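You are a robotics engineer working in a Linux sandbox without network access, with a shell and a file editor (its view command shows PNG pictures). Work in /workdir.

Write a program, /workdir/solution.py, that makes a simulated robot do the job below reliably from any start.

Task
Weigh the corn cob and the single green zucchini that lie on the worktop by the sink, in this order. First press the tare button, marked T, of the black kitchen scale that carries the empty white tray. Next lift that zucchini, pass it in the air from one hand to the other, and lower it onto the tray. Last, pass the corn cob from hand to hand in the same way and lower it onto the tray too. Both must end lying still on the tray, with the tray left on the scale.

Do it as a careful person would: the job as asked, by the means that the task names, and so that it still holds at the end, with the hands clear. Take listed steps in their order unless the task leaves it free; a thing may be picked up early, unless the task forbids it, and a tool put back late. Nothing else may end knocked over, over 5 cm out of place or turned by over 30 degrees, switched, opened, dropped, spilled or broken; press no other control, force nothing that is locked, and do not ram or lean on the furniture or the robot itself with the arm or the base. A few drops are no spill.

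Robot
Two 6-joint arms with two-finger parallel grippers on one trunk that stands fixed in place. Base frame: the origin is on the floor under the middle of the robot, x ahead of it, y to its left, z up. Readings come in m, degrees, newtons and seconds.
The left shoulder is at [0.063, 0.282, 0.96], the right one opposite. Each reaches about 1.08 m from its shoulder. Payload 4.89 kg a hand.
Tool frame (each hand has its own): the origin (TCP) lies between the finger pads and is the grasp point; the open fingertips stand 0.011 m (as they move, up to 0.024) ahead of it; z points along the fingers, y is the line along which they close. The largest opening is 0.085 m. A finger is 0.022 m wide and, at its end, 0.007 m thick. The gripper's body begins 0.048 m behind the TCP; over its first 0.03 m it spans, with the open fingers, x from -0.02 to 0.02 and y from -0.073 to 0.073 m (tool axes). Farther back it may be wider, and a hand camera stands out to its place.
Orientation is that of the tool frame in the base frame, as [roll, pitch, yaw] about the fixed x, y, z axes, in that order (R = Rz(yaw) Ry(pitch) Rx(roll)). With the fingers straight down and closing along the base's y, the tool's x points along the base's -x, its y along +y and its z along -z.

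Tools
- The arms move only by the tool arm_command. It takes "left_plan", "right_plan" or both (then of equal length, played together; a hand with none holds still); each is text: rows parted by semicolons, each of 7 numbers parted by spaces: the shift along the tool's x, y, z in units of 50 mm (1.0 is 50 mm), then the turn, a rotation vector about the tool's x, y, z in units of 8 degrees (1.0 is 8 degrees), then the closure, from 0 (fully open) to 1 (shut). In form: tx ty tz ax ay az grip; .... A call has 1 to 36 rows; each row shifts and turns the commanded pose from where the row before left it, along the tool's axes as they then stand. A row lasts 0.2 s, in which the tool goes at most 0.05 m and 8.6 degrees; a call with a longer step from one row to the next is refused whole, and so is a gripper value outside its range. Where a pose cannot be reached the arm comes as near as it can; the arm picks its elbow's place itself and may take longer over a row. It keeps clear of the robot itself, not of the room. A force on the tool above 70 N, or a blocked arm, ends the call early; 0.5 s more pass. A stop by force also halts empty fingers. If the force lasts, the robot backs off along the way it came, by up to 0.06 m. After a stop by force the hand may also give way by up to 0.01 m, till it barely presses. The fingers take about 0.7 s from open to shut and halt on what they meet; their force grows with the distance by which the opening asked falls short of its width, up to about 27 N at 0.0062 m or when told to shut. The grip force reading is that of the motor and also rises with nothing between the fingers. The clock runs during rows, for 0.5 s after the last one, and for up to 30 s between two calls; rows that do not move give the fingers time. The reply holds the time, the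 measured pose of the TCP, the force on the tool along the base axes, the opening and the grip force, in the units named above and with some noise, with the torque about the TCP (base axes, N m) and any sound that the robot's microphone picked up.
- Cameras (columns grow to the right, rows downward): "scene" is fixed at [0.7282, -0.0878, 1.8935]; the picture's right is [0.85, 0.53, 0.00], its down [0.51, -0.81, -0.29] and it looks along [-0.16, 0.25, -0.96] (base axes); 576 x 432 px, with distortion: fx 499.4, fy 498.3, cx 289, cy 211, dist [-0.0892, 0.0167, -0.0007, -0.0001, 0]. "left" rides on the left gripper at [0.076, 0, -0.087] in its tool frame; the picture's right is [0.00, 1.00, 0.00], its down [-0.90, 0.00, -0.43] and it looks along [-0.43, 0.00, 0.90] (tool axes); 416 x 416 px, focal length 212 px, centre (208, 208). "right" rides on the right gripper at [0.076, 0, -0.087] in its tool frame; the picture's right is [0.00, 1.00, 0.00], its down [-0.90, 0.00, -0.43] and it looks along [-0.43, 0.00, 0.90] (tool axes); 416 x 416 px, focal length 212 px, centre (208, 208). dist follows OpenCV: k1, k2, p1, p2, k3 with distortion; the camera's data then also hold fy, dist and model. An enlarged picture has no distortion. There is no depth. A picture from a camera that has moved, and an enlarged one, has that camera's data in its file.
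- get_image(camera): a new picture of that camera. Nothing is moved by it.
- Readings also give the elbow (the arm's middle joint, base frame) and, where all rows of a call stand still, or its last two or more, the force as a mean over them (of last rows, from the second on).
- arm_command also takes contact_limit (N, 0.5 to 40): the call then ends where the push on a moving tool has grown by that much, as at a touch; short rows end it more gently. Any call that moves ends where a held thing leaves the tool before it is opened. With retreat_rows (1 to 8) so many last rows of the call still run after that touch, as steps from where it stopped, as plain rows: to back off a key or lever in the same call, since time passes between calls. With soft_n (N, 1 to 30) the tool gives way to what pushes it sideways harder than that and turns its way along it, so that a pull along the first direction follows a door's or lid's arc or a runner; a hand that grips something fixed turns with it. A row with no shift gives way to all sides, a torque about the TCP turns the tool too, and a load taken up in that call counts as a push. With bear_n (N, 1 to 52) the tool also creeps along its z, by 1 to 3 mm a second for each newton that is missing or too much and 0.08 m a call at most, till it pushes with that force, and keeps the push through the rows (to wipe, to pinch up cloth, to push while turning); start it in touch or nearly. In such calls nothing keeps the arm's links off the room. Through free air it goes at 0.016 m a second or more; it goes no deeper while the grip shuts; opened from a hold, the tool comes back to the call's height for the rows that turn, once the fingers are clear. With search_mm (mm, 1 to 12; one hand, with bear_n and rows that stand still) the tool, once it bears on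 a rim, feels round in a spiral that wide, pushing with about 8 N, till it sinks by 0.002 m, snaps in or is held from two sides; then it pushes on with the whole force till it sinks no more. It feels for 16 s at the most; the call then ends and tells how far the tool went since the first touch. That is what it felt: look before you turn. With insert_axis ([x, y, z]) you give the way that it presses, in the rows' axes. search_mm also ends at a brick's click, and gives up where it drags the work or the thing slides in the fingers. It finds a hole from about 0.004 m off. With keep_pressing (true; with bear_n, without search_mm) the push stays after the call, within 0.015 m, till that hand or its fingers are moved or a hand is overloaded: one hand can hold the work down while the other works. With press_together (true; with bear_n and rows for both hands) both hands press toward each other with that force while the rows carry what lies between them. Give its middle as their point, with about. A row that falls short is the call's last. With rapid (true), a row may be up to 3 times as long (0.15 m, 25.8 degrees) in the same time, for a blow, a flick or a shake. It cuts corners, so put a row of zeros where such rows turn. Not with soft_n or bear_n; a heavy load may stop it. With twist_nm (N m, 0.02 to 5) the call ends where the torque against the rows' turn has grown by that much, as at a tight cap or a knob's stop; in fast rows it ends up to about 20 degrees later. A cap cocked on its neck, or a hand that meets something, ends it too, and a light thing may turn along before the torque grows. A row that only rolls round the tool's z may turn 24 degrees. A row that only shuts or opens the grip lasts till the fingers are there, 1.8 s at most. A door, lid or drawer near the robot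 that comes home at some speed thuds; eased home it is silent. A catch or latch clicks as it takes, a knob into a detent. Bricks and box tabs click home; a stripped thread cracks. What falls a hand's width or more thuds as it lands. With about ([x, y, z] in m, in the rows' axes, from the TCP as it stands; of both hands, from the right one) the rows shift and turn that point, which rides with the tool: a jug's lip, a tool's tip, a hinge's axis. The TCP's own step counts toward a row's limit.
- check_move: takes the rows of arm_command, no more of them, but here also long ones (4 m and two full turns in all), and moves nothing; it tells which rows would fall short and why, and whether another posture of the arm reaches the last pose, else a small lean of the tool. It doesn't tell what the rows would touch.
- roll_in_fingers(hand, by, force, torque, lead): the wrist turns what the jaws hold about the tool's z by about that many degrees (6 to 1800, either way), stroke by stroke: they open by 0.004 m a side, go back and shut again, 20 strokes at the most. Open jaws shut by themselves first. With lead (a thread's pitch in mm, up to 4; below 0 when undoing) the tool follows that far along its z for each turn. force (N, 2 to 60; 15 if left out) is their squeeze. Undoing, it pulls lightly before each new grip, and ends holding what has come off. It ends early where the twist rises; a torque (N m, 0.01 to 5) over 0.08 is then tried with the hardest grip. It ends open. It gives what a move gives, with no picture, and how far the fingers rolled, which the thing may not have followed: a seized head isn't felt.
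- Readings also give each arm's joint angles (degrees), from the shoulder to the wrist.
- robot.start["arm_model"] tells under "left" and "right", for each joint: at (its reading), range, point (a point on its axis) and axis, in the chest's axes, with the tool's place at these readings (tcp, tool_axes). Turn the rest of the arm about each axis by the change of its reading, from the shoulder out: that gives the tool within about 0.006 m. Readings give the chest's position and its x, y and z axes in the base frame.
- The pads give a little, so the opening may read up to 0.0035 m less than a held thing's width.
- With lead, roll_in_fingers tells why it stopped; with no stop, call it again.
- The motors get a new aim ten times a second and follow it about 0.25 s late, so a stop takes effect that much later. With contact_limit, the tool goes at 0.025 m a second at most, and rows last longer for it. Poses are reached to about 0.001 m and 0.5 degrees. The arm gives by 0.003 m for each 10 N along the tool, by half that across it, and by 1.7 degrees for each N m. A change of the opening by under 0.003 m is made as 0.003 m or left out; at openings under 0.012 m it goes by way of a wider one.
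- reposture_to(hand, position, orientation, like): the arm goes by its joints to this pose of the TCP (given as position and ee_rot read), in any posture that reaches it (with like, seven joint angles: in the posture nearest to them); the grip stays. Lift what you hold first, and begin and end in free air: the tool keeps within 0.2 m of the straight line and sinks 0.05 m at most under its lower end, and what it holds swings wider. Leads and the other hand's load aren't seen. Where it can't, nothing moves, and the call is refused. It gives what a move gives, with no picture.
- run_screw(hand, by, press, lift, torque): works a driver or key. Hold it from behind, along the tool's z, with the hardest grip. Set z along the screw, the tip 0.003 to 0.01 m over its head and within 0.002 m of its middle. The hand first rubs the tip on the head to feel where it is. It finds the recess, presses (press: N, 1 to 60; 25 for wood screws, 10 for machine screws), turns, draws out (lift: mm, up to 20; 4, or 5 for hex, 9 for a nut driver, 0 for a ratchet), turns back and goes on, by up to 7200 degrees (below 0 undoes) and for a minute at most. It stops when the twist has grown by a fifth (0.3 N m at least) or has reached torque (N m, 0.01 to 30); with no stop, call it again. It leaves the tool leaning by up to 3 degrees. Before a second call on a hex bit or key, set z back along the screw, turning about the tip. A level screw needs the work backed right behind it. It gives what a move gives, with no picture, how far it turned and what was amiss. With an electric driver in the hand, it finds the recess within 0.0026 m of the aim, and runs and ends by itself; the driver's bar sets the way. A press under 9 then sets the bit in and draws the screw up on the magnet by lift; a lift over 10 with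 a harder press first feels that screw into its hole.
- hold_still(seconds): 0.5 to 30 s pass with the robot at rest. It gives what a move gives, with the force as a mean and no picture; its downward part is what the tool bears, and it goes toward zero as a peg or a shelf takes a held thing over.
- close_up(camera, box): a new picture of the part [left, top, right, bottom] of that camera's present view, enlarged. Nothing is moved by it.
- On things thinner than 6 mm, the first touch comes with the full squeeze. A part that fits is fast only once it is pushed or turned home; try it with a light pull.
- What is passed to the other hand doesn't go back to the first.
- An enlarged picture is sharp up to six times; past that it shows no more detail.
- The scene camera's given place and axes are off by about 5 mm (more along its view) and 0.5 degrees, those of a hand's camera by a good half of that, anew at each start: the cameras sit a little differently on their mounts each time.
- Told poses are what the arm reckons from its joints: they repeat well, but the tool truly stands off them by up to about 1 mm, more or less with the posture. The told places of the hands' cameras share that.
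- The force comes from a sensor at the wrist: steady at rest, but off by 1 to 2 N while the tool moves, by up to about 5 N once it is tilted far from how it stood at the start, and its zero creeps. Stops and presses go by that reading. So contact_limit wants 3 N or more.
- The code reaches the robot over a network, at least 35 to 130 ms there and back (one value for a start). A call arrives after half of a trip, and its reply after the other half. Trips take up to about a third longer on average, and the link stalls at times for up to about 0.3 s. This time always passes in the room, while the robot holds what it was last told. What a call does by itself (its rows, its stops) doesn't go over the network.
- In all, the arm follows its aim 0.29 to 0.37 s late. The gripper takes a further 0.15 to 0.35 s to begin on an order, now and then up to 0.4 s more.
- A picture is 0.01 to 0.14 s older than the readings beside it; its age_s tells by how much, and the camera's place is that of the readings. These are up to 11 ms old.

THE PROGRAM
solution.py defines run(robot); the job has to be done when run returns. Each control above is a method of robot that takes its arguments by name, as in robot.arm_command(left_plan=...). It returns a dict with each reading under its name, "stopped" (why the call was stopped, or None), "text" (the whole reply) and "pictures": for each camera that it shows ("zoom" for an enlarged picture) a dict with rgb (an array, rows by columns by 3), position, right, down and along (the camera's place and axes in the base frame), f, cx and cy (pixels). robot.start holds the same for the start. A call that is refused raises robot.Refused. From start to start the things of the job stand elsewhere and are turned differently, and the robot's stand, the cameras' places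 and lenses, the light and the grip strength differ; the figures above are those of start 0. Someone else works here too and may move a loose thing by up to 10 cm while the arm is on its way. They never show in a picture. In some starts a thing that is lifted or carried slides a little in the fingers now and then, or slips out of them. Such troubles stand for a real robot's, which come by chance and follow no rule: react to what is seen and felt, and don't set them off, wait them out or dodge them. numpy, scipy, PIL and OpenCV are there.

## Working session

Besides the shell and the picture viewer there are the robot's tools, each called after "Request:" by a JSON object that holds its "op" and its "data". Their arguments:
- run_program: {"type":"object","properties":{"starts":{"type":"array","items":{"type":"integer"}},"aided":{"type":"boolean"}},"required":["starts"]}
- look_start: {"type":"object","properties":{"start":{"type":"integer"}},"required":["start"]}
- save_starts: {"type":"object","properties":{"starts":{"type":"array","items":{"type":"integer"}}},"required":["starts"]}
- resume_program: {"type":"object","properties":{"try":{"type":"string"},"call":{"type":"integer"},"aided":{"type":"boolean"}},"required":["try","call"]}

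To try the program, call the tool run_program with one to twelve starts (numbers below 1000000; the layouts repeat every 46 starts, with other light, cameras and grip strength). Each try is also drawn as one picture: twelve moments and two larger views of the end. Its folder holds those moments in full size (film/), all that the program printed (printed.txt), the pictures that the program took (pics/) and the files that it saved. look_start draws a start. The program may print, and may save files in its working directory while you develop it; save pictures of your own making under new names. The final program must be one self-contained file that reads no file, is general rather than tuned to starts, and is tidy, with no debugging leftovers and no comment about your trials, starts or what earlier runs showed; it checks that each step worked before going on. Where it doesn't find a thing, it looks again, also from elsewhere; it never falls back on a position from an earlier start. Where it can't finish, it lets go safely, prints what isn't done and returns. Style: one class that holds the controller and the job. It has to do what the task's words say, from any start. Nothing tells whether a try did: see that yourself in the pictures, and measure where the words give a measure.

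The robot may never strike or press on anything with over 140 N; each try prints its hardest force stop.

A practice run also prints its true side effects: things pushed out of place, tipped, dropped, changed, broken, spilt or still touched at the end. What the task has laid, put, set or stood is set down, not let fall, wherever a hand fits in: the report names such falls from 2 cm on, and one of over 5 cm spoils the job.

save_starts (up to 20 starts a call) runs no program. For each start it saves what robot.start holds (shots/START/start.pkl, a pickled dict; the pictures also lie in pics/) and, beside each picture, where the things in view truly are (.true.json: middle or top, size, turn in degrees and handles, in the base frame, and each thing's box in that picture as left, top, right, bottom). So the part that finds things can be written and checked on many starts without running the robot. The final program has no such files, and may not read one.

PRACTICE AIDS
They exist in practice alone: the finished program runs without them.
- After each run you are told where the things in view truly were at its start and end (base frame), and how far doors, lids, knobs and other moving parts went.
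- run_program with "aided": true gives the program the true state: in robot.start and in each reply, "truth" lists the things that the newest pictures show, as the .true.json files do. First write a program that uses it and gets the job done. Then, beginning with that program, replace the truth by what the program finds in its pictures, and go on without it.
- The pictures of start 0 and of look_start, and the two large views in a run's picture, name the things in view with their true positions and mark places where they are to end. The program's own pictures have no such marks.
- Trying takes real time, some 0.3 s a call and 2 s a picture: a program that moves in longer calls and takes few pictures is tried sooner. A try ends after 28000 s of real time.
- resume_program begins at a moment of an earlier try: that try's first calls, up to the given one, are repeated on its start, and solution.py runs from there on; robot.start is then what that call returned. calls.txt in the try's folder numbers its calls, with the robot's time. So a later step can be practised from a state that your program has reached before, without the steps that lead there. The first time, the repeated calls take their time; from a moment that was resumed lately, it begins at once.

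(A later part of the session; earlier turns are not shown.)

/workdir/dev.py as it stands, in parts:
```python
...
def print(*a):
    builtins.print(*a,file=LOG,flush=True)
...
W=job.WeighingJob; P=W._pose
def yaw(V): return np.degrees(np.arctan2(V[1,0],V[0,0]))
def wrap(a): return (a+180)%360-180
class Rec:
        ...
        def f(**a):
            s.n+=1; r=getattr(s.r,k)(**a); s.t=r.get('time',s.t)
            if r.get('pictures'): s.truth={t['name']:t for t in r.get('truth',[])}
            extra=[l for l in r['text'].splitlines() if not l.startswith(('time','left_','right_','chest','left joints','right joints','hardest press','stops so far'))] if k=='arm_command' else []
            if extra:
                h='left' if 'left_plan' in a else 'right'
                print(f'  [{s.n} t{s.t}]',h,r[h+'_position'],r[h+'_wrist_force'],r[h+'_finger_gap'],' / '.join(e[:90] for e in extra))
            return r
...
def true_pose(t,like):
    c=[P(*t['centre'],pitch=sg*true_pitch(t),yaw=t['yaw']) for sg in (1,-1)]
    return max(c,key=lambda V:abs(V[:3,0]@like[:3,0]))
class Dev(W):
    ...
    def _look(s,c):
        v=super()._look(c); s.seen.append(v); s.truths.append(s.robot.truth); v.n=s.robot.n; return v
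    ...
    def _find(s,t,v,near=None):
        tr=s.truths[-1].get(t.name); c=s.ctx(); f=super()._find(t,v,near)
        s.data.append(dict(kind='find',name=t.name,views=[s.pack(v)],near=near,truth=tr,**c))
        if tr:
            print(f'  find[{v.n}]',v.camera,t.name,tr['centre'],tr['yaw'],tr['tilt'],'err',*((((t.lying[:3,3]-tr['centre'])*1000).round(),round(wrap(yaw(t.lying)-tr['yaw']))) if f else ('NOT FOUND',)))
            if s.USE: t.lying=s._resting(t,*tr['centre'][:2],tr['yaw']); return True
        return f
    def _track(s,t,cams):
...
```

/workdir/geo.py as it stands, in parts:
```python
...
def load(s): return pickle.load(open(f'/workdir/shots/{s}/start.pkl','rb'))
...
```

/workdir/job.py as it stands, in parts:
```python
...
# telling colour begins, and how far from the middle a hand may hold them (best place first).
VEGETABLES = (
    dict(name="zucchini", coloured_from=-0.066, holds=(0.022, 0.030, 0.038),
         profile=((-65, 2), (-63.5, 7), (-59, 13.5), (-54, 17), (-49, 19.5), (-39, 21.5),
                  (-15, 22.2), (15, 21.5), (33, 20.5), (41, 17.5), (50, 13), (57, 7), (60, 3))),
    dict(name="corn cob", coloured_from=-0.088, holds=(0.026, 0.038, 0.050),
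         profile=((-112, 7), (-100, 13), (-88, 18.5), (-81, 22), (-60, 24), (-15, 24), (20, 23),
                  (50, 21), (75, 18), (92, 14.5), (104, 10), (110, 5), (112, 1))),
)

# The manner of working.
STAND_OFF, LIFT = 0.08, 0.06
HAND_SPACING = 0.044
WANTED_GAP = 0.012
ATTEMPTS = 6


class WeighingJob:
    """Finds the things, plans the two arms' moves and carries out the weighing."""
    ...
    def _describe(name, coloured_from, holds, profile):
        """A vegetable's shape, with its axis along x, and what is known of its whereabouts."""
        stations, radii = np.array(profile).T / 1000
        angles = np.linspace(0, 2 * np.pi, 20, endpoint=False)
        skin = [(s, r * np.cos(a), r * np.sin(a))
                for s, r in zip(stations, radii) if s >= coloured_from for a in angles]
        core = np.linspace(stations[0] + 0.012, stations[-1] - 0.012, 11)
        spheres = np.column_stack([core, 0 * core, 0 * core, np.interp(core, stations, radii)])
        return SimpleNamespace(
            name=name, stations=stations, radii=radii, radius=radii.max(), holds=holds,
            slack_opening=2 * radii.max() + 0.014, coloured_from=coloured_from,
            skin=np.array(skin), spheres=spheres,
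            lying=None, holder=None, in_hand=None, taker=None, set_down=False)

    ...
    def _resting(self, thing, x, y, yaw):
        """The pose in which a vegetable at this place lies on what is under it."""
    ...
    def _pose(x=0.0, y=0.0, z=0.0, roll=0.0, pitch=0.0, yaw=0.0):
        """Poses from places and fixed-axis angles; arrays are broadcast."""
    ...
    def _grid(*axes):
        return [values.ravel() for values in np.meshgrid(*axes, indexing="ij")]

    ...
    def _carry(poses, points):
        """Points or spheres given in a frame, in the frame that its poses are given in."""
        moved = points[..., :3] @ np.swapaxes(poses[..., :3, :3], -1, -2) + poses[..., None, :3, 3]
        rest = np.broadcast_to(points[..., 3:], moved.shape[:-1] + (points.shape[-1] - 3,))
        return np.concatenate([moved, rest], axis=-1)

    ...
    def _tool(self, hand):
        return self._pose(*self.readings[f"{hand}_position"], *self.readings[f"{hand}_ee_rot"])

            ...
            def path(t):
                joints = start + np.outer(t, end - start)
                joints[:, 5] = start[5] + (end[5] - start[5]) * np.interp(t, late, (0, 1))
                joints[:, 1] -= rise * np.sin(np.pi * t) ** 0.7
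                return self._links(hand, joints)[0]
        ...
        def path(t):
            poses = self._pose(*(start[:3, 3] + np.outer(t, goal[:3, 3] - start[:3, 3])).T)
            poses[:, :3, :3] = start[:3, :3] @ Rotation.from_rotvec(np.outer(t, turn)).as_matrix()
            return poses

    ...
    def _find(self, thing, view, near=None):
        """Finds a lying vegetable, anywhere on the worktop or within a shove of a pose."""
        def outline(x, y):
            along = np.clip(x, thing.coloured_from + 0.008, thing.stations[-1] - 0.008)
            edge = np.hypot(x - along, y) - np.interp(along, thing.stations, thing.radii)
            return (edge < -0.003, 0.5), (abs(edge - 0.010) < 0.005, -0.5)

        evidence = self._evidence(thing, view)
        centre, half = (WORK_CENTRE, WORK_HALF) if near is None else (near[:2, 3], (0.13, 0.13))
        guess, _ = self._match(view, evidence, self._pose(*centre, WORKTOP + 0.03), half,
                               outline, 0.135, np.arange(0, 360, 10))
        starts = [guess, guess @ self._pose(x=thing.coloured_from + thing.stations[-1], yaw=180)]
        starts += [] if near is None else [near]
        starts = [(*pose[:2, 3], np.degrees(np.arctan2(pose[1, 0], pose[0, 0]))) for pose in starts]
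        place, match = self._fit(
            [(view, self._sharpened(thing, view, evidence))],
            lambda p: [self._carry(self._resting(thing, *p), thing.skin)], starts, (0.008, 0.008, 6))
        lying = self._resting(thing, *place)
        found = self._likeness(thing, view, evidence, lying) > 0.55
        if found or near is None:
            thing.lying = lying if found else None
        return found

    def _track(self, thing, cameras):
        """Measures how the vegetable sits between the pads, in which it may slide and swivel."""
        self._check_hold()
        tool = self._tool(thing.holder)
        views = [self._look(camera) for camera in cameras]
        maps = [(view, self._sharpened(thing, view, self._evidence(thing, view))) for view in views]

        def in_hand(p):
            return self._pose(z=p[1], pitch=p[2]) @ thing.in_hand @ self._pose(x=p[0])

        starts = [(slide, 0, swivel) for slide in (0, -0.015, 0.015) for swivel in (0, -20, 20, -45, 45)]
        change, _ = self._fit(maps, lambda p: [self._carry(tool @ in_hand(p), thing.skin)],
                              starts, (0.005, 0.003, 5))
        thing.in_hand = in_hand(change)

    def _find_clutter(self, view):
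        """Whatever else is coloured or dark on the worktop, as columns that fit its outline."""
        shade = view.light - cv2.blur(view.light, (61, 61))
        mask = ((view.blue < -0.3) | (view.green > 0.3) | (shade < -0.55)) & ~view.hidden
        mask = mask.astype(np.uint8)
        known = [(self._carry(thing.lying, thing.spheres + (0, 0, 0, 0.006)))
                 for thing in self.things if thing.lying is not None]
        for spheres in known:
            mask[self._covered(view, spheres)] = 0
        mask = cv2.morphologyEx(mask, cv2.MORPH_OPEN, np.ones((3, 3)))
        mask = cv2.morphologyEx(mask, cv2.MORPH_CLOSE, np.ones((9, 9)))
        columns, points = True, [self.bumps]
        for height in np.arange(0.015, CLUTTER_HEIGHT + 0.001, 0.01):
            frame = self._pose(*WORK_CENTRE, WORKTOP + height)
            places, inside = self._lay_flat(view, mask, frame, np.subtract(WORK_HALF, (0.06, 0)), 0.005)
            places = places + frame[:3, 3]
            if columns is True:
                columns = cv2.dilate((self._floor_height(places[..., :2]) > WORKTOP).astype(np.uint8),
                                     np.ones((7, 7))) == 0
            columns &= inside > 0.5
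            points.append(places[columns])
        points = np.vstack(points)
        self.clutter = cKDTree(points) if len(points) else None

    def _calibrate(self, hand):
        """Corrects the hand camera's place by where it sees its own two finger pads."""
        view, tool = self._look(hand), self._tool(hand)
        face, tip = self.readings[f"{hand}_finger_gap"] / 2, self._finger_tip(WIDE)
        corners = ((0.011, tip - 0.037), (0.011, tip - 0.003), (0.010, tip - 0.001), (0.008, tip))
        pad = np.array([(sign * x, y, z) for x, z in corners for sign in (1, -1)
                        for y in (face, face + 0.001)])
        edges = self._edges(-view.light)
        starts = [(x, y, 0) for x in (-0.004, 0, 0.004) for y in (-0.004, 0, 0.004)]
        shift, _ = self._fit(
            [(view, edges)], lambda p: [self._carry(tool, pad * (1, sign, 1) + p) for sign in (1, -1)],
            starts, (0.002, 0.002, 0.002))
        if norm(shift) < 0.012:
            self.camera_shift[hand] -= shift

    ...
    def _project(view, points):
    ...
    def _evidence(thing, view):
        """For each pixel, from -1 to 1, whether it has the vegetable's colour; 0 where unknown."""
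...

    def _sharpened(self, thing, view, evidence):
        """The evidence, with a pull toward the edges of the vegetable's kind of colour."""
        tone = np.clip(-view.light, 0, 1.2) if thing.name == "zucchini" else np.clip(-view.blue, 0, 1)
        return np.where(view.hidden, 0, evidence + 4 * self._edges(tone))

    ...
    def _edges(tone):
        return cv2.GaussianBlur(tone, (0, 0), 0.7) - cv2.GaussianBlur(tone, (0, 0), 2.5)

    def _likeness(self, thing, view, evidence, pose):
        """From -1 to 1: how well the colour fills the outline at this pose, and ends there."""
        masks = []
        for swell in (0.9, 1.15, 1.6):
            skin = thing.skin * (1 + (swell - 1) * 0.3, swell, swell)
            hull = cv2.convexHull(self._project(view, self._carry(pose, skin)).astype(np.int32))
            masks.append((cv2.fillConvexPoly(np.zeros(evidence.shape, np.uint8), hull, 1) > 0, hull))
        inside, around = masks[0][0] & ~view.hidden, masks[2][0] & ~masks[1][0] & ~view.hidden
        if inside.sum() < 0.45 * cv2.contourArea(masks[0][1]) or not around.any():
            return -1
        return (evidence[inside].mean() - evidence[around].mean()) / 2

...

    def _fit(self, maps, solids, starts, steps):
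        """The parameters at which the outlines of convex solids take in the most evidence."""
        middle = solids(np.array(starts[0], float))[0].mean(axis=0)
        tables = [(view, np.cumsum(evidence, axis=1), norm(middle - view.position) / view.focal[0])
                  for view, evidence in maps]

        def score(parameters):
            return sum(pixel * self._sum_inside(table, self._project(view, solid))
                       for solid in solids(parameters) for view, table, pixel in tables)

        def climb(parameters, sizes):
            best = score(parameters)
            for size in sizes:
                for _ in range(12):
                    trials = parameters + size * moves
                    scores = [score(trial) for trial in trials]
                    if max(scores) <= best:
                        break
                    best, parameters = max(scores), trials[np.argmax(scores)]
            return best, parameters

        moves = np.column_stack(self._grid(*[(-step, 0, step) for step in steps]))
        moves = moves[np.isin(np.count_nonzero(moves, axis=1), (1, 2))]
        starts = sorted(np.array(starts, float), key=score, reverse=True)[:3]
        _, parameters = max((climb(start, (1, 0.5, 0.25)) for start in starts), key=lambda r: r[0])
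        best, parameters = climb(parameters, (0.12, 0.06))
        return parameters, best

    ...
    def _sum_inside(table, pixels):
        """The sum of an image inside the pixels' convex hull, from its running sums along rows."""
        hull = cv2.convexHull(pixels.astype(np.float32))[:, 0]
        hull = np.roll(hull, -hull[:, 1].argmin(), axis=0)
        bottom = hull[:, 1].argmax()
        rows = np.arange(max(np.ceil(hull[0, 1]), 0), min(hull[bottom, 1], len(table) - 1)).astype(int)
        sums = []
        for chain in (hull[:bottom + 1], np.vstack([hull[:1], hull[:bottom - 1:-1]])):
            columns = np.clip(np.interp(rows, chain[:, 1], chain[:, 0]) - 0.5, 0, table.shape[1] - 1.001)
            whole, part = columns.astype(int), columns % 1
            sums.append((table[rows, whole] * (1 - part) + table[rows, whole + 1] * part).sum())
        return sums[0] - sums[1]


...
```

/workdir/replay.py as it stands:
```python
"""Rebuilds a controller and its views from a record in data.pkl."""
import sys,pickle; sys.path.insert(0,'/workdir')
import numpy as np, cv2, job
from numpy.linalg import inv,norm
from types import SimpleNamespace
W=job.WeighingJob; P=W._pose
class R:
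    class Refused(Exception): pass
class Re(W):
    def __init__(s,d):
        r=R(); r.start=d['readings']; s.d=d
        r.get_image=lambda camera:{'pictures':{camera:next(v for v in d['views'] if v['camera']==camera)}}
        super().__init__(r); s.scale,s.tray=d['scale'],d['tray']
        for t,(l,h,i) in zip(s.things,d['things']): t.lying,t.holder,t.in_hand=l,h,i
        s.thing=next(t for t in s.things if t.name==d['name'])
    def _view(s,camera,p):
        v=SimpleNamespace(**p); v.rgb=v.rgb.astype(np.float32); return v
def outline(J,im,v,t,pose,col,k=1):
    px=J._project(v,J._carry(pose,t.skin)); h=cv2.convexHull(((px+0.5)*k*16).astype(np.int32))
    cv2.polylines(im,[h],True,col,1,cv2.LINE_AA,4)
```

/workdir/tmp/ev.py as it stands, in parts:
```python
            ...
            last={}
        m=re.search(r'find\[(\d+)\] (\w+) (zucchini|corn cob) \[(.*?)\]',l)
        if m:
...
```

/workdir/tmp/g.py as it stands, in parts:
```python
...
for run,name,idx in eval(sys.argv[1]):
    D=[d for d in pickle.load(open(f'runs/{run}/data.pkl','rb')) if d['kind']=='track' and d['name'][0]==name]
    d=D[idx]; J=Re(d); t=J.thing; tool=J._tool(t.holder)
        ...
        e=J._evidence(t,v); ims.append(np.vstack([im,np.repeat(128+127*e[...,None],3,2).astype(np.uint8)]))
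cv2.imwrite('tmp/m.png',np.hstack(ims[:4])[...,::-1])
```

```bash
cd /workdir && cat > evalv.py <<'E'
"""Offline check of _find and _track on recorded pictures."""
import sys,glob,time; sys.path.insert(0,'/workdir')
from replay import *
import dev
from multiprocessing import Pool
np.set_printoptions(precision=1,suppress=True,linewidth=160)
cv2.setNumThreads(1)
pit=lambda H:np.degrees(np.arctan2(H[2,0],H[0,0]))
def finds(f):
    out=[]; seen=set()
    for i,d in enumerate(pickle.load(open(f,'rb'))):
        if d['kind']!='find' or not d['truth']: continue
        tr=d['truth']; cam=d['views'][0]['camera']; key=(cam,d['name'],tuple(tr['centre']))
        if (d['views'][0]['n']<8) or key in seen: continue
        seen.add(key)
        J=Re(d); t=J.thing; v=J._look(cam); lk=[]
        o=J._likeness; J._likeness=lambda *a:(lk.append(o(*a)),lk[-1])[1]
        ok=J._find(t,v,d['near']); T=P(*tr['centre'],yaw=tr['yaw'])
        e=np.r_[(inv(T)@t.lying)[:3,3]*1000,dev.wrap(dev.yaw(t.lying)-tr['yaw'])] if ok else np.full(4,np.nan)
        out.append((f.split('/')[1],i,cam=='scene',d['name'][0],e,max(lk)))
    return out
def tracks(f):
    out=[]; rng=np.random.default_rng(1)
    for i,d in enumerate(pickle.load(open(f,'rb'))):
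        if d['kind']!='track' or not d['truth']: continue
        J=Re(d); t=J.thing; tool=J._tool(t.holder); H=inv(tool)@dev.true_pose(d['truth'],tool@t.in_hand)
        if PERT: t.in_hand=P(z=rng.uniform(-.005,.005)*PERT,pitch=rng.uniform(-12,12)*PERT)@t.in_hand@P(x=rng.uniform(-.01,.01)*PERT)
        cams=[v['camera'] for v in d['views']][:NV]
        t0=time.process_time(); J._track(t,cams); dt=time.process_time()-t0
        e=np.r_[(inv(H)@t.in_hand)[0,3]*1000,(H[:3,0]@[0,0,-1]*(t.in_hand-H)[0,3]+H[0,0]*(t.in_hand-H)[2,3])*1000*np.sign(H[0,0]),dev.wrap(pit(t.in_hand)-pit(H))*np.sign(H[0,0])]
        out.append((f.split('/')[1],i,len(d['views']),d['name'][0],e,dt))
    return out
if __name__=='__main__':
    mode=sys.argv[1]; PERT=float(sys.argv[2]); NV=2
    files=sorted(sum((glob.glob(f'runs/{p}*/data.pkl') for p in sys.argv[3:]),[]))
    with Pool(2) as p: R=sum(p.map(finds if mode=='find' else tracks,files),[])
    for k in sorted({(r[2],r[3]) for r in R}):
        S=[r for r in R if (r[2],r[3])==k]; E=np.array([r[4] for r in S])
        print(k,len(S),'mean',np.nanmean(E,0),'sd',np.nanstd(E,0),'max',np.nanmax(abs(E),0),'x',np.round(np.percentile([r[5] for r in S],[0,10,50,100]),2).tolist())
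        lim=(5,4,5,4) if mode=='find' else (7,6,7)
        bad=[r for r in S if not (abs(r[4])<lim).all()]
        for r in bad[:6]: print('    ',r[0],r[1],r[4],round(r[5],2))
        if len(bad)>6: print('     ...',len(bad))
E
time OMP_NUM_THREADS=1 python3 evalv.py find 0 007 008 009; time OMP_NUM_THREADS=1 python3 evalv.py track 0 007 008 009; grep -h "cal " runs/00[789]*/log.txt | paste - - | head -24; grep -h "panel [lr]" runs/00[789]*/log.txt | paste - - 
```

```text
(False, 'c') 29 mean [ 2.3 -0.1  0.6  0.1] sd [2.4 1.2 0.  0.4] max [7.6 4.1 0.6 0.8] x [0.83, 0.86, 0.9, 0.93]
     007_start0 20 [6.9 1.7 0.6 0.1] 0.91
     008_start10 20 [6.5 0.3 0.6 0. ] 0.89
     008_start3 20 [ 2.9 -4.1  0.6  0.1] 0.83
     008_start5 20 [6.  1.6 0.6 0. ] 0.9
     009_start16 20 [7.6 0.4 0.6 0.7] 0.88
     009_start21 20 [5.3 1.3 0.6 0. ] 0.9
(False, 'z') 24 mean [-0.4 -0.  -1.1 -7.4] sd [ 3.   0.7  0.  35.8] max [ 12.5   1.6   1.1 179. ] x [0.78, 0.83, 0.92, 0.97]
     008_start6 8 [-5.5  1.  -1.1  2.6] 0.87
     009_start13 8 [ -12.5   -0.2   -1.1 -179. ] 0.91
(True, 'c') 53 mean [ 1.5 -0.3  0.2  0.2] sd [2.5 3.5 0.5 0.6] max [8.5 6.  0.6 1.6] x [0.85, 0.88, 0.91, 0.96]
     007_start0 28 [ 2.6 -4.  -0.4  0.4] 0.9
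     008_start10 28 [ 1.  -6.  -0.4  1.1] 0.88
     008_start3 36 [ 4.  -5.5  0.6 -0.7] 0.93
     008_start3 43 [ 3.5 -5.   0.6 -0.8] 0.92
     008_start3 50 [-1.   5.5  0.6 -0.7] 0.89
     008_start3 57 [-2.1  4.4  0.6 -0.5] 0.91
     ... 23
(True, 'z') 49 mean [ 0.5  0.4 -0.9  0. ] sd [2.2 2.2 0.7 0.8] max [6.6 6.1 2.1 1.6] x [0.62, 0.71, 0.86, 0.98]
     008_start8 6 [-0.1 -4.3 -1.1 -1.1] 0.85
     008_start9 6 [ 6.6 -6.1 -1.1 -1. ] 0.87
     009_start23 6 [-1.2  4.5 -1.1 -1.1] 0.82
(1, 'c') 88 mean [ 3.2 10.   1.3] sd [21.8  6.9  9.1] max [123.9  32.5  28.8] x [0.07, 0.09, 0.11, 0.32]
     007_start0 21 [13.4  5.1  6. ] 0.1
     007_start0 22 [14.   5.4  5. ] 0.09
     007_start1 21 [  2.4  25.7 -20.9] 0.13
     007_start1 22 [ 0.1 25.2 -9.1] 0.12
     007_start1 25 [28.5 13.5 10. ] 0.1
     008_start10 21 [13.2  8.8 13.5] 0.1
     ... 73
(1, 'z') 72 mean [1.1 9.1 0.5] sd [ 7.5 11.  16.8] max [40.4 72.5 48.1] x [0.07, 0.08, 0.1, 0.16]
     007_start0 9 [2.6 6.7 1.2] 0.1
     007_start0 10 [2.2 6.3 0.4] 0.12
     007_start0 13 [ -5.5  10.4 -19.2] 0.11
     007_start1 9 [  7.8  11.5 -28.9] 0.09
     007_start1 10 [  3.6   7.  -17.9] 0.08
     007_start1 13 [-9.9 29.8 48.1] 0.13
     ... 44
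(2, 'c') 48 mean [3.  0.8 0.7] sd [7.3 1.8 2.5] max [45.6  7.   8.8] x [0.13, 0.14, 0.17, 0.27]
     007_start0 23 [7.2 1.2 1.1] 0.19
     008_start10 23 [ 7.9 -3.  -0.1] 0.14
     008_start11 24 [11.   1.4  3.7] 0.14
     008_start4 24 [10.7 -0.1 -2.7] 0.17
     008_start5 23 [ 9.6 -1.6 -4. ] 0.19
     009_start14 23 [-1.1 -0.3  7.7] 0.21
     ... 9
(2, 'z') 48 mean [ 0.6  0.9 -0.7] sd [2.3 2.3 3.9] max [ 9.   8.5 15. ] x [0.14, 0.15, 0.17, 0.23]
     007_start1 11 [  5.3   4.5 -15. ] 0.15
     007_start1 12 [-2.8  5.7  7.3] 0.16
     008_start8 11 [-0.6  0.2  7.1] 0.2
     009_start15 12 [ 3.9 -0.5 -7.1] 0.16
     009_start20 11 [-9.   8.5  1.2] 0.19
     009_start20 12 [ -0.9   6.6 -10.3] 0.15
  cal left [-0.8  1.   1.3]	  cal right [ 2.9 -2.1 -3.4]
  cal left [-3.8 -1.6  5.2]	  cal right [-0.5 -0.4 -0.1]
  cal left [ 1.5 -1.   3.5]	  cal right [0.1 0.1 4.4]
  cal left [ 0.1 -1.   5.7]	  cal right [ 0.4  1.  -4.8]
  cal left [ 2.8  2.4 -1.3]	  cal right [-2.9  0.9  6.2]
  cal left [0.9 2.5 0. ]	  cal right [-3.8  3.1 -1.2]
  cal left [-1.6  3.7  2.5]	  cal right [-2.  -0.8  3.5]
  cal left [-3.1  0.2  1.3]	  cal right [-2.2  2.4 -1.4]
  cal left [-0.9 -1.9 -0.9]	  cal right [ 0.6 -1.   4.5]
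  cal left [-0.3  0.  -2.6]	  cal right [ 1.1  2.3 -2.6]
  cal left [-0.4 -2.5  1.6]	  cal right [-0.5 -2.7 -1.6]
  cal left [-0.4 -0.1  2.6]	  cal right [-3.8  1.6  2.4]
  cal left [ 0.6 -0.4 -1.2]	  cal right [-0.5  0.7 -1.1]
  cal left [ 1.5 -0.7 -3.6]	  cal right [ 0.7 -1.4  0.8]
  cal left [-4.  -2.4  2.8]	  cal right [-3.1  0.4 -0.2]
  cal left [-1.3  1.2  2.8]	  cal right [-3.7  2.8  4.5]
  cal left [ 0.4 -2.8 -0.5]	  cal right [ 0.6  1.4 -0.6]
  cal left [0.7 0.5 2.7]	  cal right [-3.   2.1 -0.2]
  cal left [-2.7 -0.4 -1.9]	  cal right [-4.   2.4  1.8]
  cal left [ 0.4 -1.5 -2.9]	  cal right [-1.6 -3.6  3.4]
  cal left [-0.5 -0.5  3.5]	  cal right [ 2.8 -0.1 -3. ]
  cal left [1.1 0.  3.6]	  cal right [-0.5  1.7  3.2]
  panel left [ 2.2 -0.5] 1.6 False	  panel left [2.6 0.8] 1.8 True
  panel right [1.3 0.2] 1.5 False	  panel right [1.3 0.4] 1.3 True
  panel left [1.6 1.3] 1.7 False	  panel left [1.6 1. ] 1.4 True
  panel right [0.7 0.8] 1.6 False	  panel right [0.7 1. ] 1.9 True
  panel left [ 1.  -0.9] 1.6 False	  panel left [ 1.9 -2.3] 2.5 True
  panel right [2.  1.5] 1.3 False	  panel right [2.9 0.6] 2.2 True
  panel left [2.  1.3] 1.1 False	  panel left [2.2 1.3] 1.3 True
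  panel left [1.4 0.4] 1.1 False	  panel left [ 1.7 -0.1] 1.5 True
  panel left [ 1.  -0.2] 1.1 False	  panel left [ 1.5 -0. ] 1.6 True
  panel left [1.7 0.4] 1.2 False	  panel left [1.7 0.4] 1.3 True
  panel right [ 1.9 -0.2] 1.8 False	  panel right [ 2.6 -1.6] 2.6 True
  panel right [1.1 0.1] 0.9 False	  panel right [1.1 0.1] 1.0 True
  panel right [2.  0.5] 1.6 False	  panel right [1.5 0.5] 1.1 True
  panel left [1.7 0.3] 1.5 False	  panel left [1.7 0.3] 0.8 True
  panel right [1.6 0.5] 1.3 False	  panel right [ 1.7 -0.1] 1.2 True
  panel right [ 1.4 -0. ] 1.3 False	  panel right [1.7 0.2] 1.5 True
  panel left [1.5 0.5] 1.6 False	  panel left [1.5 0.3] 1.6 True
  panel left [ 2.9 -0.4] 1.6 False	  panel left [ 2.6 -0. ] 1.4 True
  panel right [1.7 0.5] 1.3 False	  panel right [1.7 0.5] 1.6 True
  panel right [0.8 1. ] 1.6 False	  panel right [1.  0.7] 1.3 True
  panel right [ 1.7 -0.8] 1.6 False	  panel right [ 1.6 -0.8] 1.5 True
  panel left [2.7 0.8] 1.9 False	  panel left [2.5 0.5] 1.6 True
real	0m16.910s
user	0m30.353s
sys	0m0.657s

real	0m17.861s
user	0m33.896s
sys	0m0.450s
```

```bash
cd /workdir && cat > tmp/g2.py <<'E'
import sys; sys.path.insert(0,'/workdir')
from replay import *
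ims=[]
for run,idx,k in eval(sys.argv[1]):
    d=pickle.load(open(f'runs/{run}/data.pkl','rb'))[idx]; J=Re(d); t=J.thing
    v=J._look(d['views'][k]['camera']); im=np.clip(v.rgb*200/np.percentile(v.rgb,90),0,255).astype(np.uint8).copy()
    import dev
    T=dev.true_pose(d['truth'],J._tool(t.holder)@t.in_hand) if t.holder else P(*d['truth']['centre'],yaw=d['truth']['yaw'])
    px=J._project(v,J._carry(T,t.skin)); c=(px.min(0)+px.max(0))/2; h=int(max(np.ptp(px,axis=0).max()*0.7,60))
    M=np.array([[208/h,0,208-c[0]*208/h],[0,208/h,208-c[1]*208/h]])
    tone=np.clip(-v.light,0,2) if t.name=='zucchini' else np.clip(-v.blue,-1,1.5)
    col=[]
    for a in (im,np.repeat(128+127*np.where(v.hidden,0,np.tanh(J._edges(tone)/0.04))[...,None],3,2).astype(np.uint8)):
        a=cv2.warpAffine(a,M,(416,416),flags=cv2.INTER_CUBIC)
        cv2.polylines(a,[cv2.convexHull(((px@M[:,:2].T+M[:,2])*16).astype(np.int32))],True,(255,0,0),1,cv2.LINE_AA,4); col.append(a)
    ims.append(np.vstack(col))
cv2.imwrite('tmp/m.png',np.hstack(ims[:4])[...,::-1])
E
python3 tmp/g2.py "[('009_start16',20,0),('008_start4',24,1),('007_start1',21,0),('007_start1',13,0)]"
```

```text
(no output)
```

View /workdir/tmp/m.png

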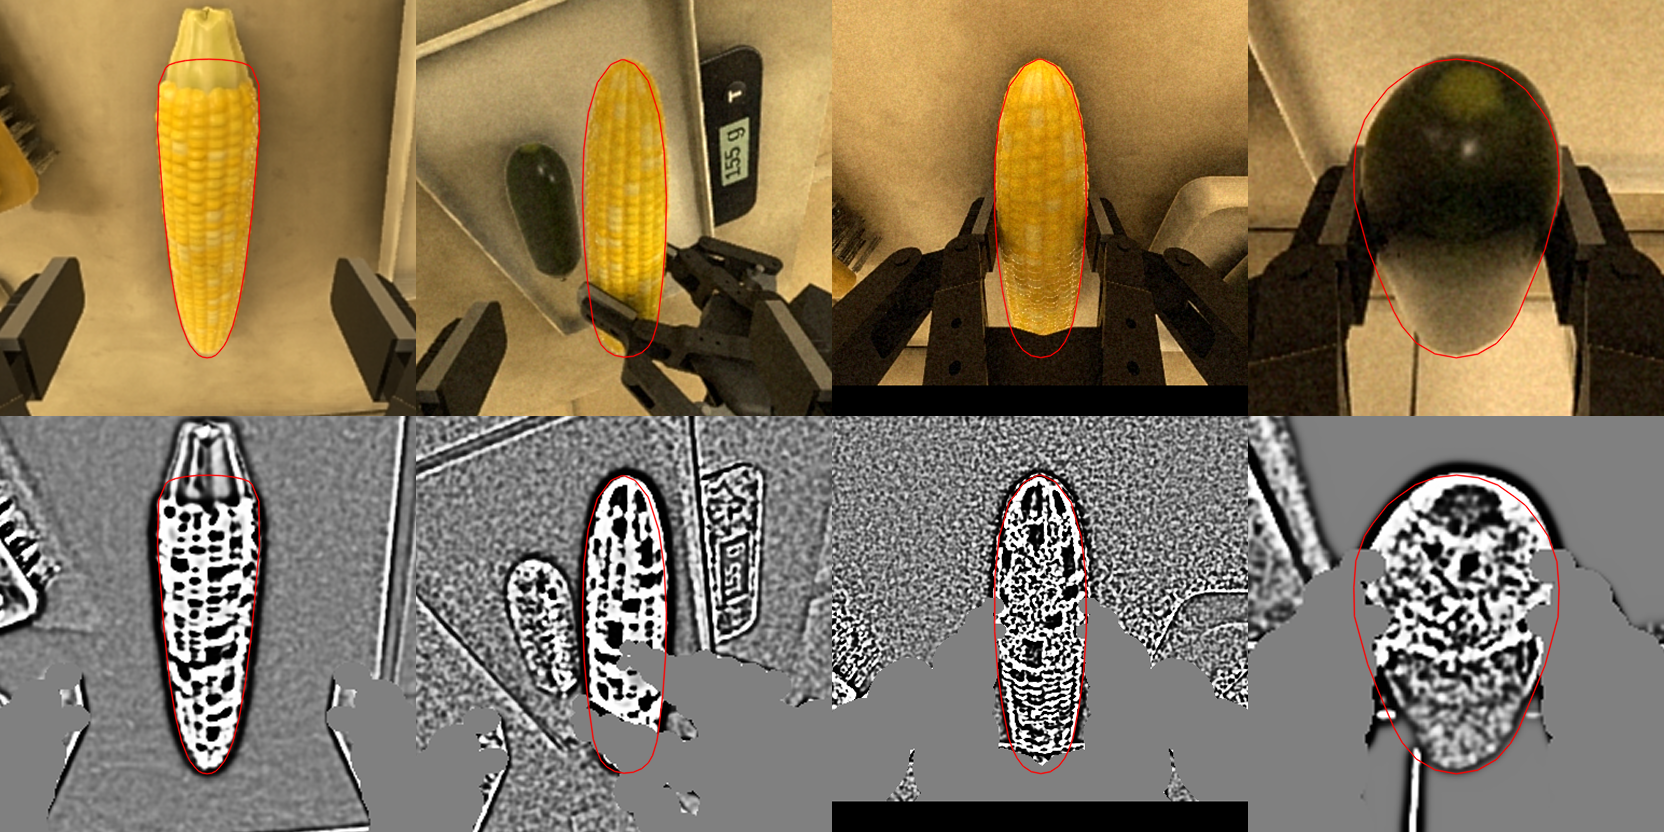

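```bash
cd /workdir && cat > tmp/prof.py <<'E'
import sys,glob; sys.path.insert(0,'/workdir')
from replay import *
import dev
np.set_printoptions(precision=1,suppress=True,linewidth=160)
def contour(tone,px,off=1.3):
    hull=cv2.convexHull(px.astype(np.float32))[:,0]; hull=np.vstack([hull,hull[:1]])
    run=np.r_[0,np.cumsum(norm(np.diff(hull,axis=0),axis=1))]
    at=np.linspace(0,run[-1],121); pts=np.column_stack([np.interp(at,run,hull[:,k]) for k in (0,1)])
    step=np.diff(pts,axis=0); out=step[:,::-1]*(1,-1)/np.maximum(norm(step,axis=1,keepdims=True),1e-6); mid=pts[:-1]+step/2
    a=cv2.remap(tone,np.stack([mid-off*out,mid+off*out]).astype(np.float32),None,cv2.INTER_LINEAR,borderValue=np.nan)
    return np.nansum(np.tanh((a[0]-a[1])/0.3))/120
for name in ('zucchini','corn cob'):
    S=[]
    for f in sorted(glob.glob('runs/00[789]*/data.pkl')):
        for d in pickle.load(open(f,'rb')):
            if d.get('name')!=name or not d['truth'] or d['views'][0]['camera']=='scene': continue
            J=Re(d); t=J.thing
            T=dev.true_pose(d['truth'],J._tool(t.holder)@t.in_hand) if t.holder else P(*d['truth']['centre'],yaw=d['truth']['yaw'])
            for p in d['views']:
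                v=J._look(p['camera']); tone=-v.light if name=='zucchini' else -v.blue
                tone=np.where(v.hidden,np.nan,tone).astype(np.float32)
                S.append((SimpleNamespace(position=v.position,axes=v.axes,focal=v.focal,centre=v.centre,distortion=v.distortion),tone,T))
    if name=='zucchini': st,r=t.stations*1000,t.radii*1000
    else: st,r=np.array(((-112,7),(-109,10),(-76,22),(-60,24),(-15,24),(20,23),(50,21),(75,18),(92,14.5),(104,10),(110,5),(112,1)),float).T
    ang=np.linspace(0,2*np.pi,20,endpoint=False)
    def score(st,r):
        skin=np.array([(s,q*np.cos(a),q*np.sin(a)) for s,q in zip(st,r) for a in ang])/1000
        return np.mean([contour(tone,W._project(v,W._carry(T,skin))) for v,tone,T in S])
    best=score(st,r); print(name,len(S),best)
    for it in range(4):
        for i in range(len(st)):
            for arr in (r,st) if i in (0,1,2,len(st)-1,len(st)-2,len(st)-3) else (r,):
                for dl in (-0.7,0.7):
                    while True:
                        arr[i]+=dl; s=score(st,r)
                        if s>best+1e-4 and arr is st or s>best+1e-4 and arr[i]>0: best=s
                        else: arr[i]-=dl; break
    print(best,list(zip(st.round(1).tolist(),r.round(1).tolist())))
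E
time OMP_NUM_THREADS=1 python3 tmp/prof.py
```

```text
zucchini 192 0.37570727
0.4650624 [(-63.6, 1.3), (-62.8, 6.3), (-59.0, 12.1), (-54.0, 15.6), (-49.0, 18.1), (-39.0, 20.8), (-15.0, 20.1), (15.0, 20.1), (33.0, 19.1), (41.0, 16.8), (50.0, 12.3), (57.0, 6.3), (57.9, 0.2)]
corn cob 214 0.426
0.46219814 [(-110.6, 6.3), (-108.3, 9.3), (-76.0, 22.0), (-60.0, 23.3), (-15.0, 22.6), (20.0, 21.6), (50.0, 20.3), (75.0, 18.0), (92.0, 14.5), (103.3, 10.0), (110.0, 5.0), (112.0, 0.3)]
real	0m15.462s
user	0m14.:00s
sys	0m0.364s
```

```bash
cd /workdir && cat > ed.py <<'E'
class Ed:
    def __init__(s,f='job.py'): s.f=f; s.s=open(f).read()
    def rep(s,a,b,n=1):
        assert s.s.count(a)==n,(s.s.count(a),a)
        s.s=s.s.replace(a,b)
    def cut(s,a,b,new):
        assert s.s.count(a)==1,(s.s.count(a),a)
        i=s.s.index(a); j=s.s.index(b,i); s.s=s.s[:i]+new+s.s[j:]
    def save(s): open(s.f,'w').write(s.s)
E
cp job.py tmp/job_v1.py; python3 - <<'E'
from ed import Ed
e=Ed()
e.cut('VEGETABLES = (','# The manner of working.','''VEGETABLES = (
    dict(name="zucchini", coloured_from=-0.064, holds=(0.022, 0.030, 0.038),
         profile=((-63.6, 1), (-62.8, 6), (-59, 12), (-54, 15.6), (-49, 18), (-39, 20.6), (-15, 20.6),
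                  (15, 20.2), (33, 19), (41, 16.8), (50, 12.3), (57, 6.3), (58, 1))),
    dict(name="corn cob", coloured_from=-0.078, holds=(0.026, 0.038, 0.050),
         profile=((-111, 6), (-108, 9.3), (-77, 22), (-60, 23.2), (-15, 22.7), (20, 21.6), (50, 20.3),
                  (75, 18), (92, 14.5), (103, 10), (110, 5), (112, 1))),
)
LUMPINESS = 0.0012

''')
e.cut("        skin = [(s, r * np.cos(a)","        core = np.linspace",'''        skin = np.array([(s, r * np.cos(a), r * np.sin(a))
                         for s, r in zip(stations, radii) for a in angles])
        radii = radii + LUMPINESS
''')
e.rep('''coloured_from=coloured_from,
            skin=np.array(skin), spheres=spheres,''','''skin=skin, spheres=spheres,
            coloured_from=coloured_from, coloured=skin[skin[:, 0] >= coloured_from],''')
e.cut('''        place, match = self._fit(''','''        lying = self._resting(thing, *place)''','''        scorer = self._scorer(thing, [view])
        place = self._fit(lambda p, blur: scorer(self._resting(thing, *p), blur),
                          starts, (0.008, 0.008, 6))
''')
e.cut('''        maps = [(view, self._sharpened''','''    def _find_clutter''','''        scorer = self._scorer(thing, views)

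        def in_hand(p):
            return self._pose(z=p[1], pitch=p[2]) @ thing.in_hand @ self._pose(x=p[0])

        def score(p, blur):
            doubt = np.log1p(np.square(p / (0.006, 0.003, 6)).sum())
            return scorer(tool @ in_hand(p), blur) - TUNE["prior"] * doubt

        starts = [(slide, 0, swivel) for slide in (0, -0.015, 0.015) for swivel in (0, -15, 15, -35, 35)]
        thing.in_hand = in_hand(self._fit(score, starts, (0.005, 0.003, 5)))

''')
e.cut('''        edges = self._edges(-view.light)''','''        if norm(shift) < 0.012''','''        tones = self._blurred(-view.light)

        def score(shift, blur):
            pads = [self._hull(view, self._carry(tool, pad * (1, sign, 1) + shift)) for sign in (1, -1)]
            return sum(self._contrast(tones[blur], hull, blur) for hull in pads)

        starts = [(x, y, 0) for x in (-0.004, 0, 0.004) for y in (-0.004, 0, 0.004)]
        shift = self._fit(score, starts, (0.002, 0.002, 0.002))
''')
e.cut('''    def _sharpened(self''','''    def _likeness(self''','''    def _scorer(self, thing, views):
        """A function that tells how well a pose of the vegetable agrees with the pictures: by the
        colour inside its outline, and by the contrast across it."""
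        cues = []
        for view in views:
            tone = -view.light if thing.name == "zucchini" else -view.blue
            evidence = self._evidence(thing, view)
            evidence = np.where(evidence < 0, evidence * TUNE["neg"], evidence)
            cues.append((view, np.cumsum(evidence, axis=1), self._blurred(np.where(view.hidden, np.nan, tone))))
        area = {}

        def score(pose, blur):
            total = 0
            for view, sums, tones in cues:
                whole, coloured = (self._hull(view, self._carry(pose, points))
                                   for points in (thing.skin, thing.coloured))
                size = area.setdefault(view.camera, cv2.contourArea(coloured))
                total += TUNE["region"] * self._sum_inside(sums, coloured) / size
                total += self._contrast(tones[blur], whole, blur)
            return total

        return score

    @staticmethod
    def _blurred(tone):
        """The picture for each blur that a fit goes through; NaN marks what is hidden."""
        known = np.isfinite(tone)
        tones = {}
        for blur in BLURS:
            sums, shares = (cv2.GaussianBlur(part.astype(np.float32), (0, 0), blur / 3)
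                            for part in (np.nan_to_num(tone), known))
            tones[blur] = np.where(known, sums / np.maximum(shares, 0.01), np.nan).astype(np.float32)
        return tones

    def _hull(self, view, points):
        return cv2.convexHull(self._project(view, points).astype(np.float32))[:, 0]

    @staticmethod
    def _contrast(tone, hull, reach):
        """From -1 to 1: how much higher the tone is just inside an outline than just outside."""
        ring = np.vstack([hull, hull[:1]])
        run = np.r_[0, np.cumsum(norm(np.diff(ring, axis=0), axis=1))]
        marks = np.linspace(0, run[-1], 121)
        ring = np.column_stack([np.interp(marks, run, ring[:, 0]), np.interp(marks, run, ring[:, 1])])
        steps = np.diff(ring, axis=0)
        middles, out = ring[:-1] + steps / 2, steps[:, ::-1] * (reach, -reach) / marks[1]
        inner, outer = cv2.remap(tone, np.float32([middles - out, middles + out]), None,
                                 cv2.INTER_LINEAR, borderValue=np.nan)
        return np.nan_to_num(np.tanh((inner - outer) / TUNE["sat"])).mean()

''')
e.rep("skin = thing.skin * (1 + (swell - 1)","skin = thing.coloured * (1 + (swell - 1)")
e.cut('''    def _fit(self, maps''','''        hull = np.roll(hull''','''    def _fit(self, score, starts, steps):
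        """Climbs from the best few starts to the highest score, in ever finer steps and blurs."""
        def climb(parameters):
            for blur, size in zip(np.repeat(BLURS, 2), (1, 0.5, 0.5, 0.25, 0.25, 0.1)):
                best = score(parameters, blur)
                for _ in range(12):
                    trials = parameters + size * moves
                    scores = [score(trial, blur) for trial in trials]
                    if max(scores) <= best:
                        break
                    best, parameters = max(scores), trials[np.argmax(scores)]
            return best, parameters

        moves = np.column_stack(self._grid(*[(-step, 0, step) for step in steps]))
        moves = moves[np.isin(np.count_nonzero(moves, axis=1), (1, 2))]
        starts = sorted(np.array(starts, float), key=lambda start: -score(start, BLURS[0]))
        return max(map(climb, starts[:3]), key=lambda result: result[0])[1]

    @staticmethod
    def _sum_inside(table, hull):
        """The sum of an image inside a convex outline, from its running sums along rows."""
''')
e.rep("ATTEMPTS = 6\n","ATTEMPTS = 6\nBLURS = (4.0, 2.4, 1.4)\nTUNE = dict(prior=0.015, neg=0.5, region=0.3, sat=0.3)\n")
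e.save()
e=Ed('evalv.py')
e.rep("    files=sorted(","    import os; job.TUNE.update(eval('dict(%s)'%os.environ.get('T',''))); V=int(os.environ.get('V',6))\n    files=sorted(")
e.rep("for r in bad[:6]:","for r in bad[:V]:")
e.rep("        if len(bad)>6: print('     ...',len(bad))\n","")
e.rep("print(k,len(S),","print(k,len(S),'bad',sum(not (abs(r[4])<((5,4,5,4) if mode=='find' else (7,6,7))).all() for r in S),")
e.save()
E
export OMP_NUM_THREADS=1; time V=3 python3 evalv.py find 0 007 008 009; time V=3 python3 evalv.py track 0 007 008 009;  V=3 python3 evalv.py track 1 007 008 009
```

```text
(False, 'c') 29 bad 1 mean [-0.2 -0.2  0.5 -0. ] sd [1.5 1.5 0.  0.4] max [4.1 4.7 0.5 1. ] x [0.84, 0.85, 0.91, 0.94]
     008_start3 20 [-4.1 -4.7  0.5  0.3] 0.85
(False, 'z') 24 bad 1 mean [-0.3 -0.2 -1.3  7.5] sd [ 1.8  0.9  0.  35.4] max [  4.5   2.5   1.3 177.4] x [0.72, 0.8, 0.91, 0.98]
     008_start6 8 [ -4.5   2.2  -1.3 177.4] 0.76
(True, 'c') 53 bad 17 mean [-0.8 -0.9  0.   3.5] sd [ 2.6  3.1  0.5 24.3] max [  6.5   7.2   0.5 178.9] x [0.64, 0.74, 0.89, 0.96]
     007_start1 28 [-6.5 -2.3 -0.5  1.1] 0.86
     008_start3 36 [ 2.  -6.   0.5 -0.9] 0.89
     008_start3 43 [ 2.8 -6.   0.5 -0.9] 0.9
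(True, 'z') 49 bad 4 mean [ 0.4  0.1 -1.1  0.2] sd [1.9 1.8 0.7 0.6] max [5.  4.7 2.3 1.2] x [0.48, 0.65, 0.83, 0.99]
     007_start0 6 [ 1.6  4.  -1.3  1. ] 0.82
     008_start6 6 [nan nan nan nan] 0.48
     008_start9 6 [ 5.  -4.7 -1.3 -0.4] 0.83
(1, 'c') 88 bad 22 mean [-0.5  2.1 -0.7] sd [6.7 3.8 3.9] max [33.6 19.3 12.8] x [0.19, 0.21, 0.25, 0.34]
     007_start1 25 [33.6 19.3  8.4] 0.29
     008_start3 21 [-4.1  9.3 11.1] 0.25
     008_start3 22 [-4.3  9.3 10.3] 0.27
(1, 'z') 72 bad 9 mean [-0.8  1.9 -0.5] sd [2.3 5.4 9.7] max [ 9.8 29.4 46.4] x [0.19, 0.23, 0.25, 0.38]
     008_start2 13 [ -3.2  29.4 -46.4] 0.34
     008_start5 9 [-9.8 19.2 29.8] 0.24
     008_start6 9 [-7.9  0.8  4.1] 0.26
(2, 'c') 48 bad 0 mean [-0.1  0.3  0.4] sd [1.3 1.3 1.9] max [5.  4.  6.9] x [0.35, 0.4, 0.46, 0.67]
(2, 'z') 48 bad 0 mean [-0.2  0.2 -0.3] sd [1.8 1.2 1.7] max [6.5 2.5 5.7] x [0.33, 0.4, 0.47, 0.66]
(1, 'c') 88 bad 23 mean [ 0.7  2.  -0. ] sd [6.1 3.4 3.3] max [18.3 14.  12.6] x [0.18, 0.21, 0.25, 0.41]
     007_start1 25 [16.3 12.   2.3] 0.29
     008_start2 22 [7.7 4.3 4.9] 0.26
     008_start3 31 [-8.3 -0.6 -3.2] 0.27
(1, 'z') 72 bad 14 mean [-0.5  2.9 -1.6] sd [ 3.5  6.4 10.9] max [13.3 30.6 46.2] x [0.18, 0.22, 0.25, 0.39]
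     007_start0 13 [ -0.9  11.8 -24.9] 0.25
     007_start1 10 [  9.5  13.1 -28.8] 0.3
     007_start1 13 [ 4.5 14.6  9.6] 0.25
(2, 'c') 48 bad 2 mean [0.1 0.4 0.3] sd [1.4 1.5 2. ] max [6.  7.1 7.7] x [0.34, 0.38, 0.44, 0.65]
     009_start13 24 [ 0.8  7.1 -5.5] 0.39
     009_start14 23 [-0.2 -1.1  7.7] 0.52
(2, 'z') 48 bad 0 mean [-0.   0.2 -0.4] sd [1.7 1.4 1.8] max [6.7 3.9 6.2] x [0.36, 0.38, 0.46, 0.61]
real	0m26.486s
user	0m48.342s
sys	0m0.745s

real	0m45.768s
user	1m25.756s
sys	0m1.347s
```

```bash
cd /workdir && cat > tmp/g3.py <<'E'
import sys; sys.path.insert(0,'/workdir')
from replay import *
import dev
ims=[]
for run,idx in eval(sys.argv[1]):
    d=pickle.load(open(f'runs/{run}/data.pkl','rb'))[idx]; J=Re(d); t=J.thing
    v=J._look(d['views'][0]['camera']); im=np.clip(v.rgb*200/np.percentile(v.rgb,90),0,255).astype(np.uint8).copy()
    T=P(*d['truth']['centre'],yaw=d['truth']['yaw']); ok=J._find(t,v,d['near'])
    px=J._project(v,J._carry(T,t.skin)); c=(px.min(0)+px.max(0))/2; h=int(max(np.ptp(px,axis=0).max()*0.9,60))
    M=np.array([[160/h,0,160-c[0]*160/h],[0,160/h,160-c[1]*160/h]])
    col=[]
    for a in (im,np.repeat(128+127*J._evidence(t,v)[...,None],3,2).astype(np.uint8)):
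        a=cv2.warpAffine(a,M,(320,320),flags=cv2.INTER_CUBIC)
        for Q,cl in ((T,(255,0,0)),(t.lying,(0,90,255)))[:1+ok]:
            q=J._project(v,J._carry(Q,t.skin))
            cv2.polylines(a,[cv2.convexHull(((q@M[:,:2].T+M[:,2])*16).astype(np.int32))],True,cl,1,cv2.LINE_AA,4)
        col.append(a)
    ims.append(np.vstack(col))
cv2.imwrite('tmp/m.png',np.hstack(ims[:5])[...,::-1])
E
python3 - <<'E'
from ed import Ed
e=Ed('evalv.py')
e.rep("        for r in bad[:V]:","        if mode=='find': print('   low',[(r[0],r[1],round(float(r[5]),2)) for r in sorted(S,key=lambda r:r[5])[:5]],'flip',[r[:2] for r in S if abs(r[4][3])>90])\n        for r in bad[:V]:")
e.save()
E
export OMP_NUM_THREADS=1; V=0 python3 evalv.py find 0 007 008 009; python3 tmp/g3.py "[('008_start3',20),('008_start6',6),('008_start6',8),('009_start18',1),('009_start23',1)]"
```

```text
(False, 'c') 29 bad 1 mean [-0.2 -0.2  0.5 -0. ] sd [1.5 1.5 0.  0.4] max [4.1 4.7 0.5 1. ] x [0.84, 0.85, 0.91, 0.94]
   low [('008_start7', 20, 0.84), ('009_start22', 20, 0.84), ('008_start3', 20, 0.85), ('009_start17', 20, 0.85), ('008_start9', 20, 0.86)] flip []
(False, 'z') 24 bad 1 mean [-0.3 -0.2 -1.3  7.5] sd [ 1.8  0.9  0.  35.4] max [  4.5   2.5   1.3 177.4] x [0.72, 0.8, 0.91, 0.98]
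   low [('008_start5', 8, 0.72), ('008_start6', 8, 0.76), ('008_start11', 8, 0.8), ('009_start15', 8, 0.81), ('007_start0', 8, 0.82)] flip [('008_start6', 8)]
(True, 'c') 53 bad 17 mean [-0.8 -0.9  0.   3.5] sd [ 2.6  3.1  0.5 24.3] max [  6.5   7.2   0.5 178.9] x [0.64, 0.74, 0.89, 0.96]
   low [('009_start13', 28, 0.64), ('008_start10', 28, 0.67), ('009_start12', 28, 0.7), ('009_start17', 7, 0.72), ('008_start9', 28, 0.74)] flip [('008_start6', 7)]
(True, 'z') 49 bad 4 mean [ 0.4  0.1 -1.1  0.2] sd [1.9 1.8 0.7 0.6] max [5.  4.7 2.3 1.2] x [0.48, 0.65, 0.83, 0.99]
   low [('008_start6', 6, 0.48), ('009_start22', 6, 0.54), ('009_start15', 6, 0.59), ('009_start13', 15, 0.63), ('009_start17', 28, 0.65)] flip []
```

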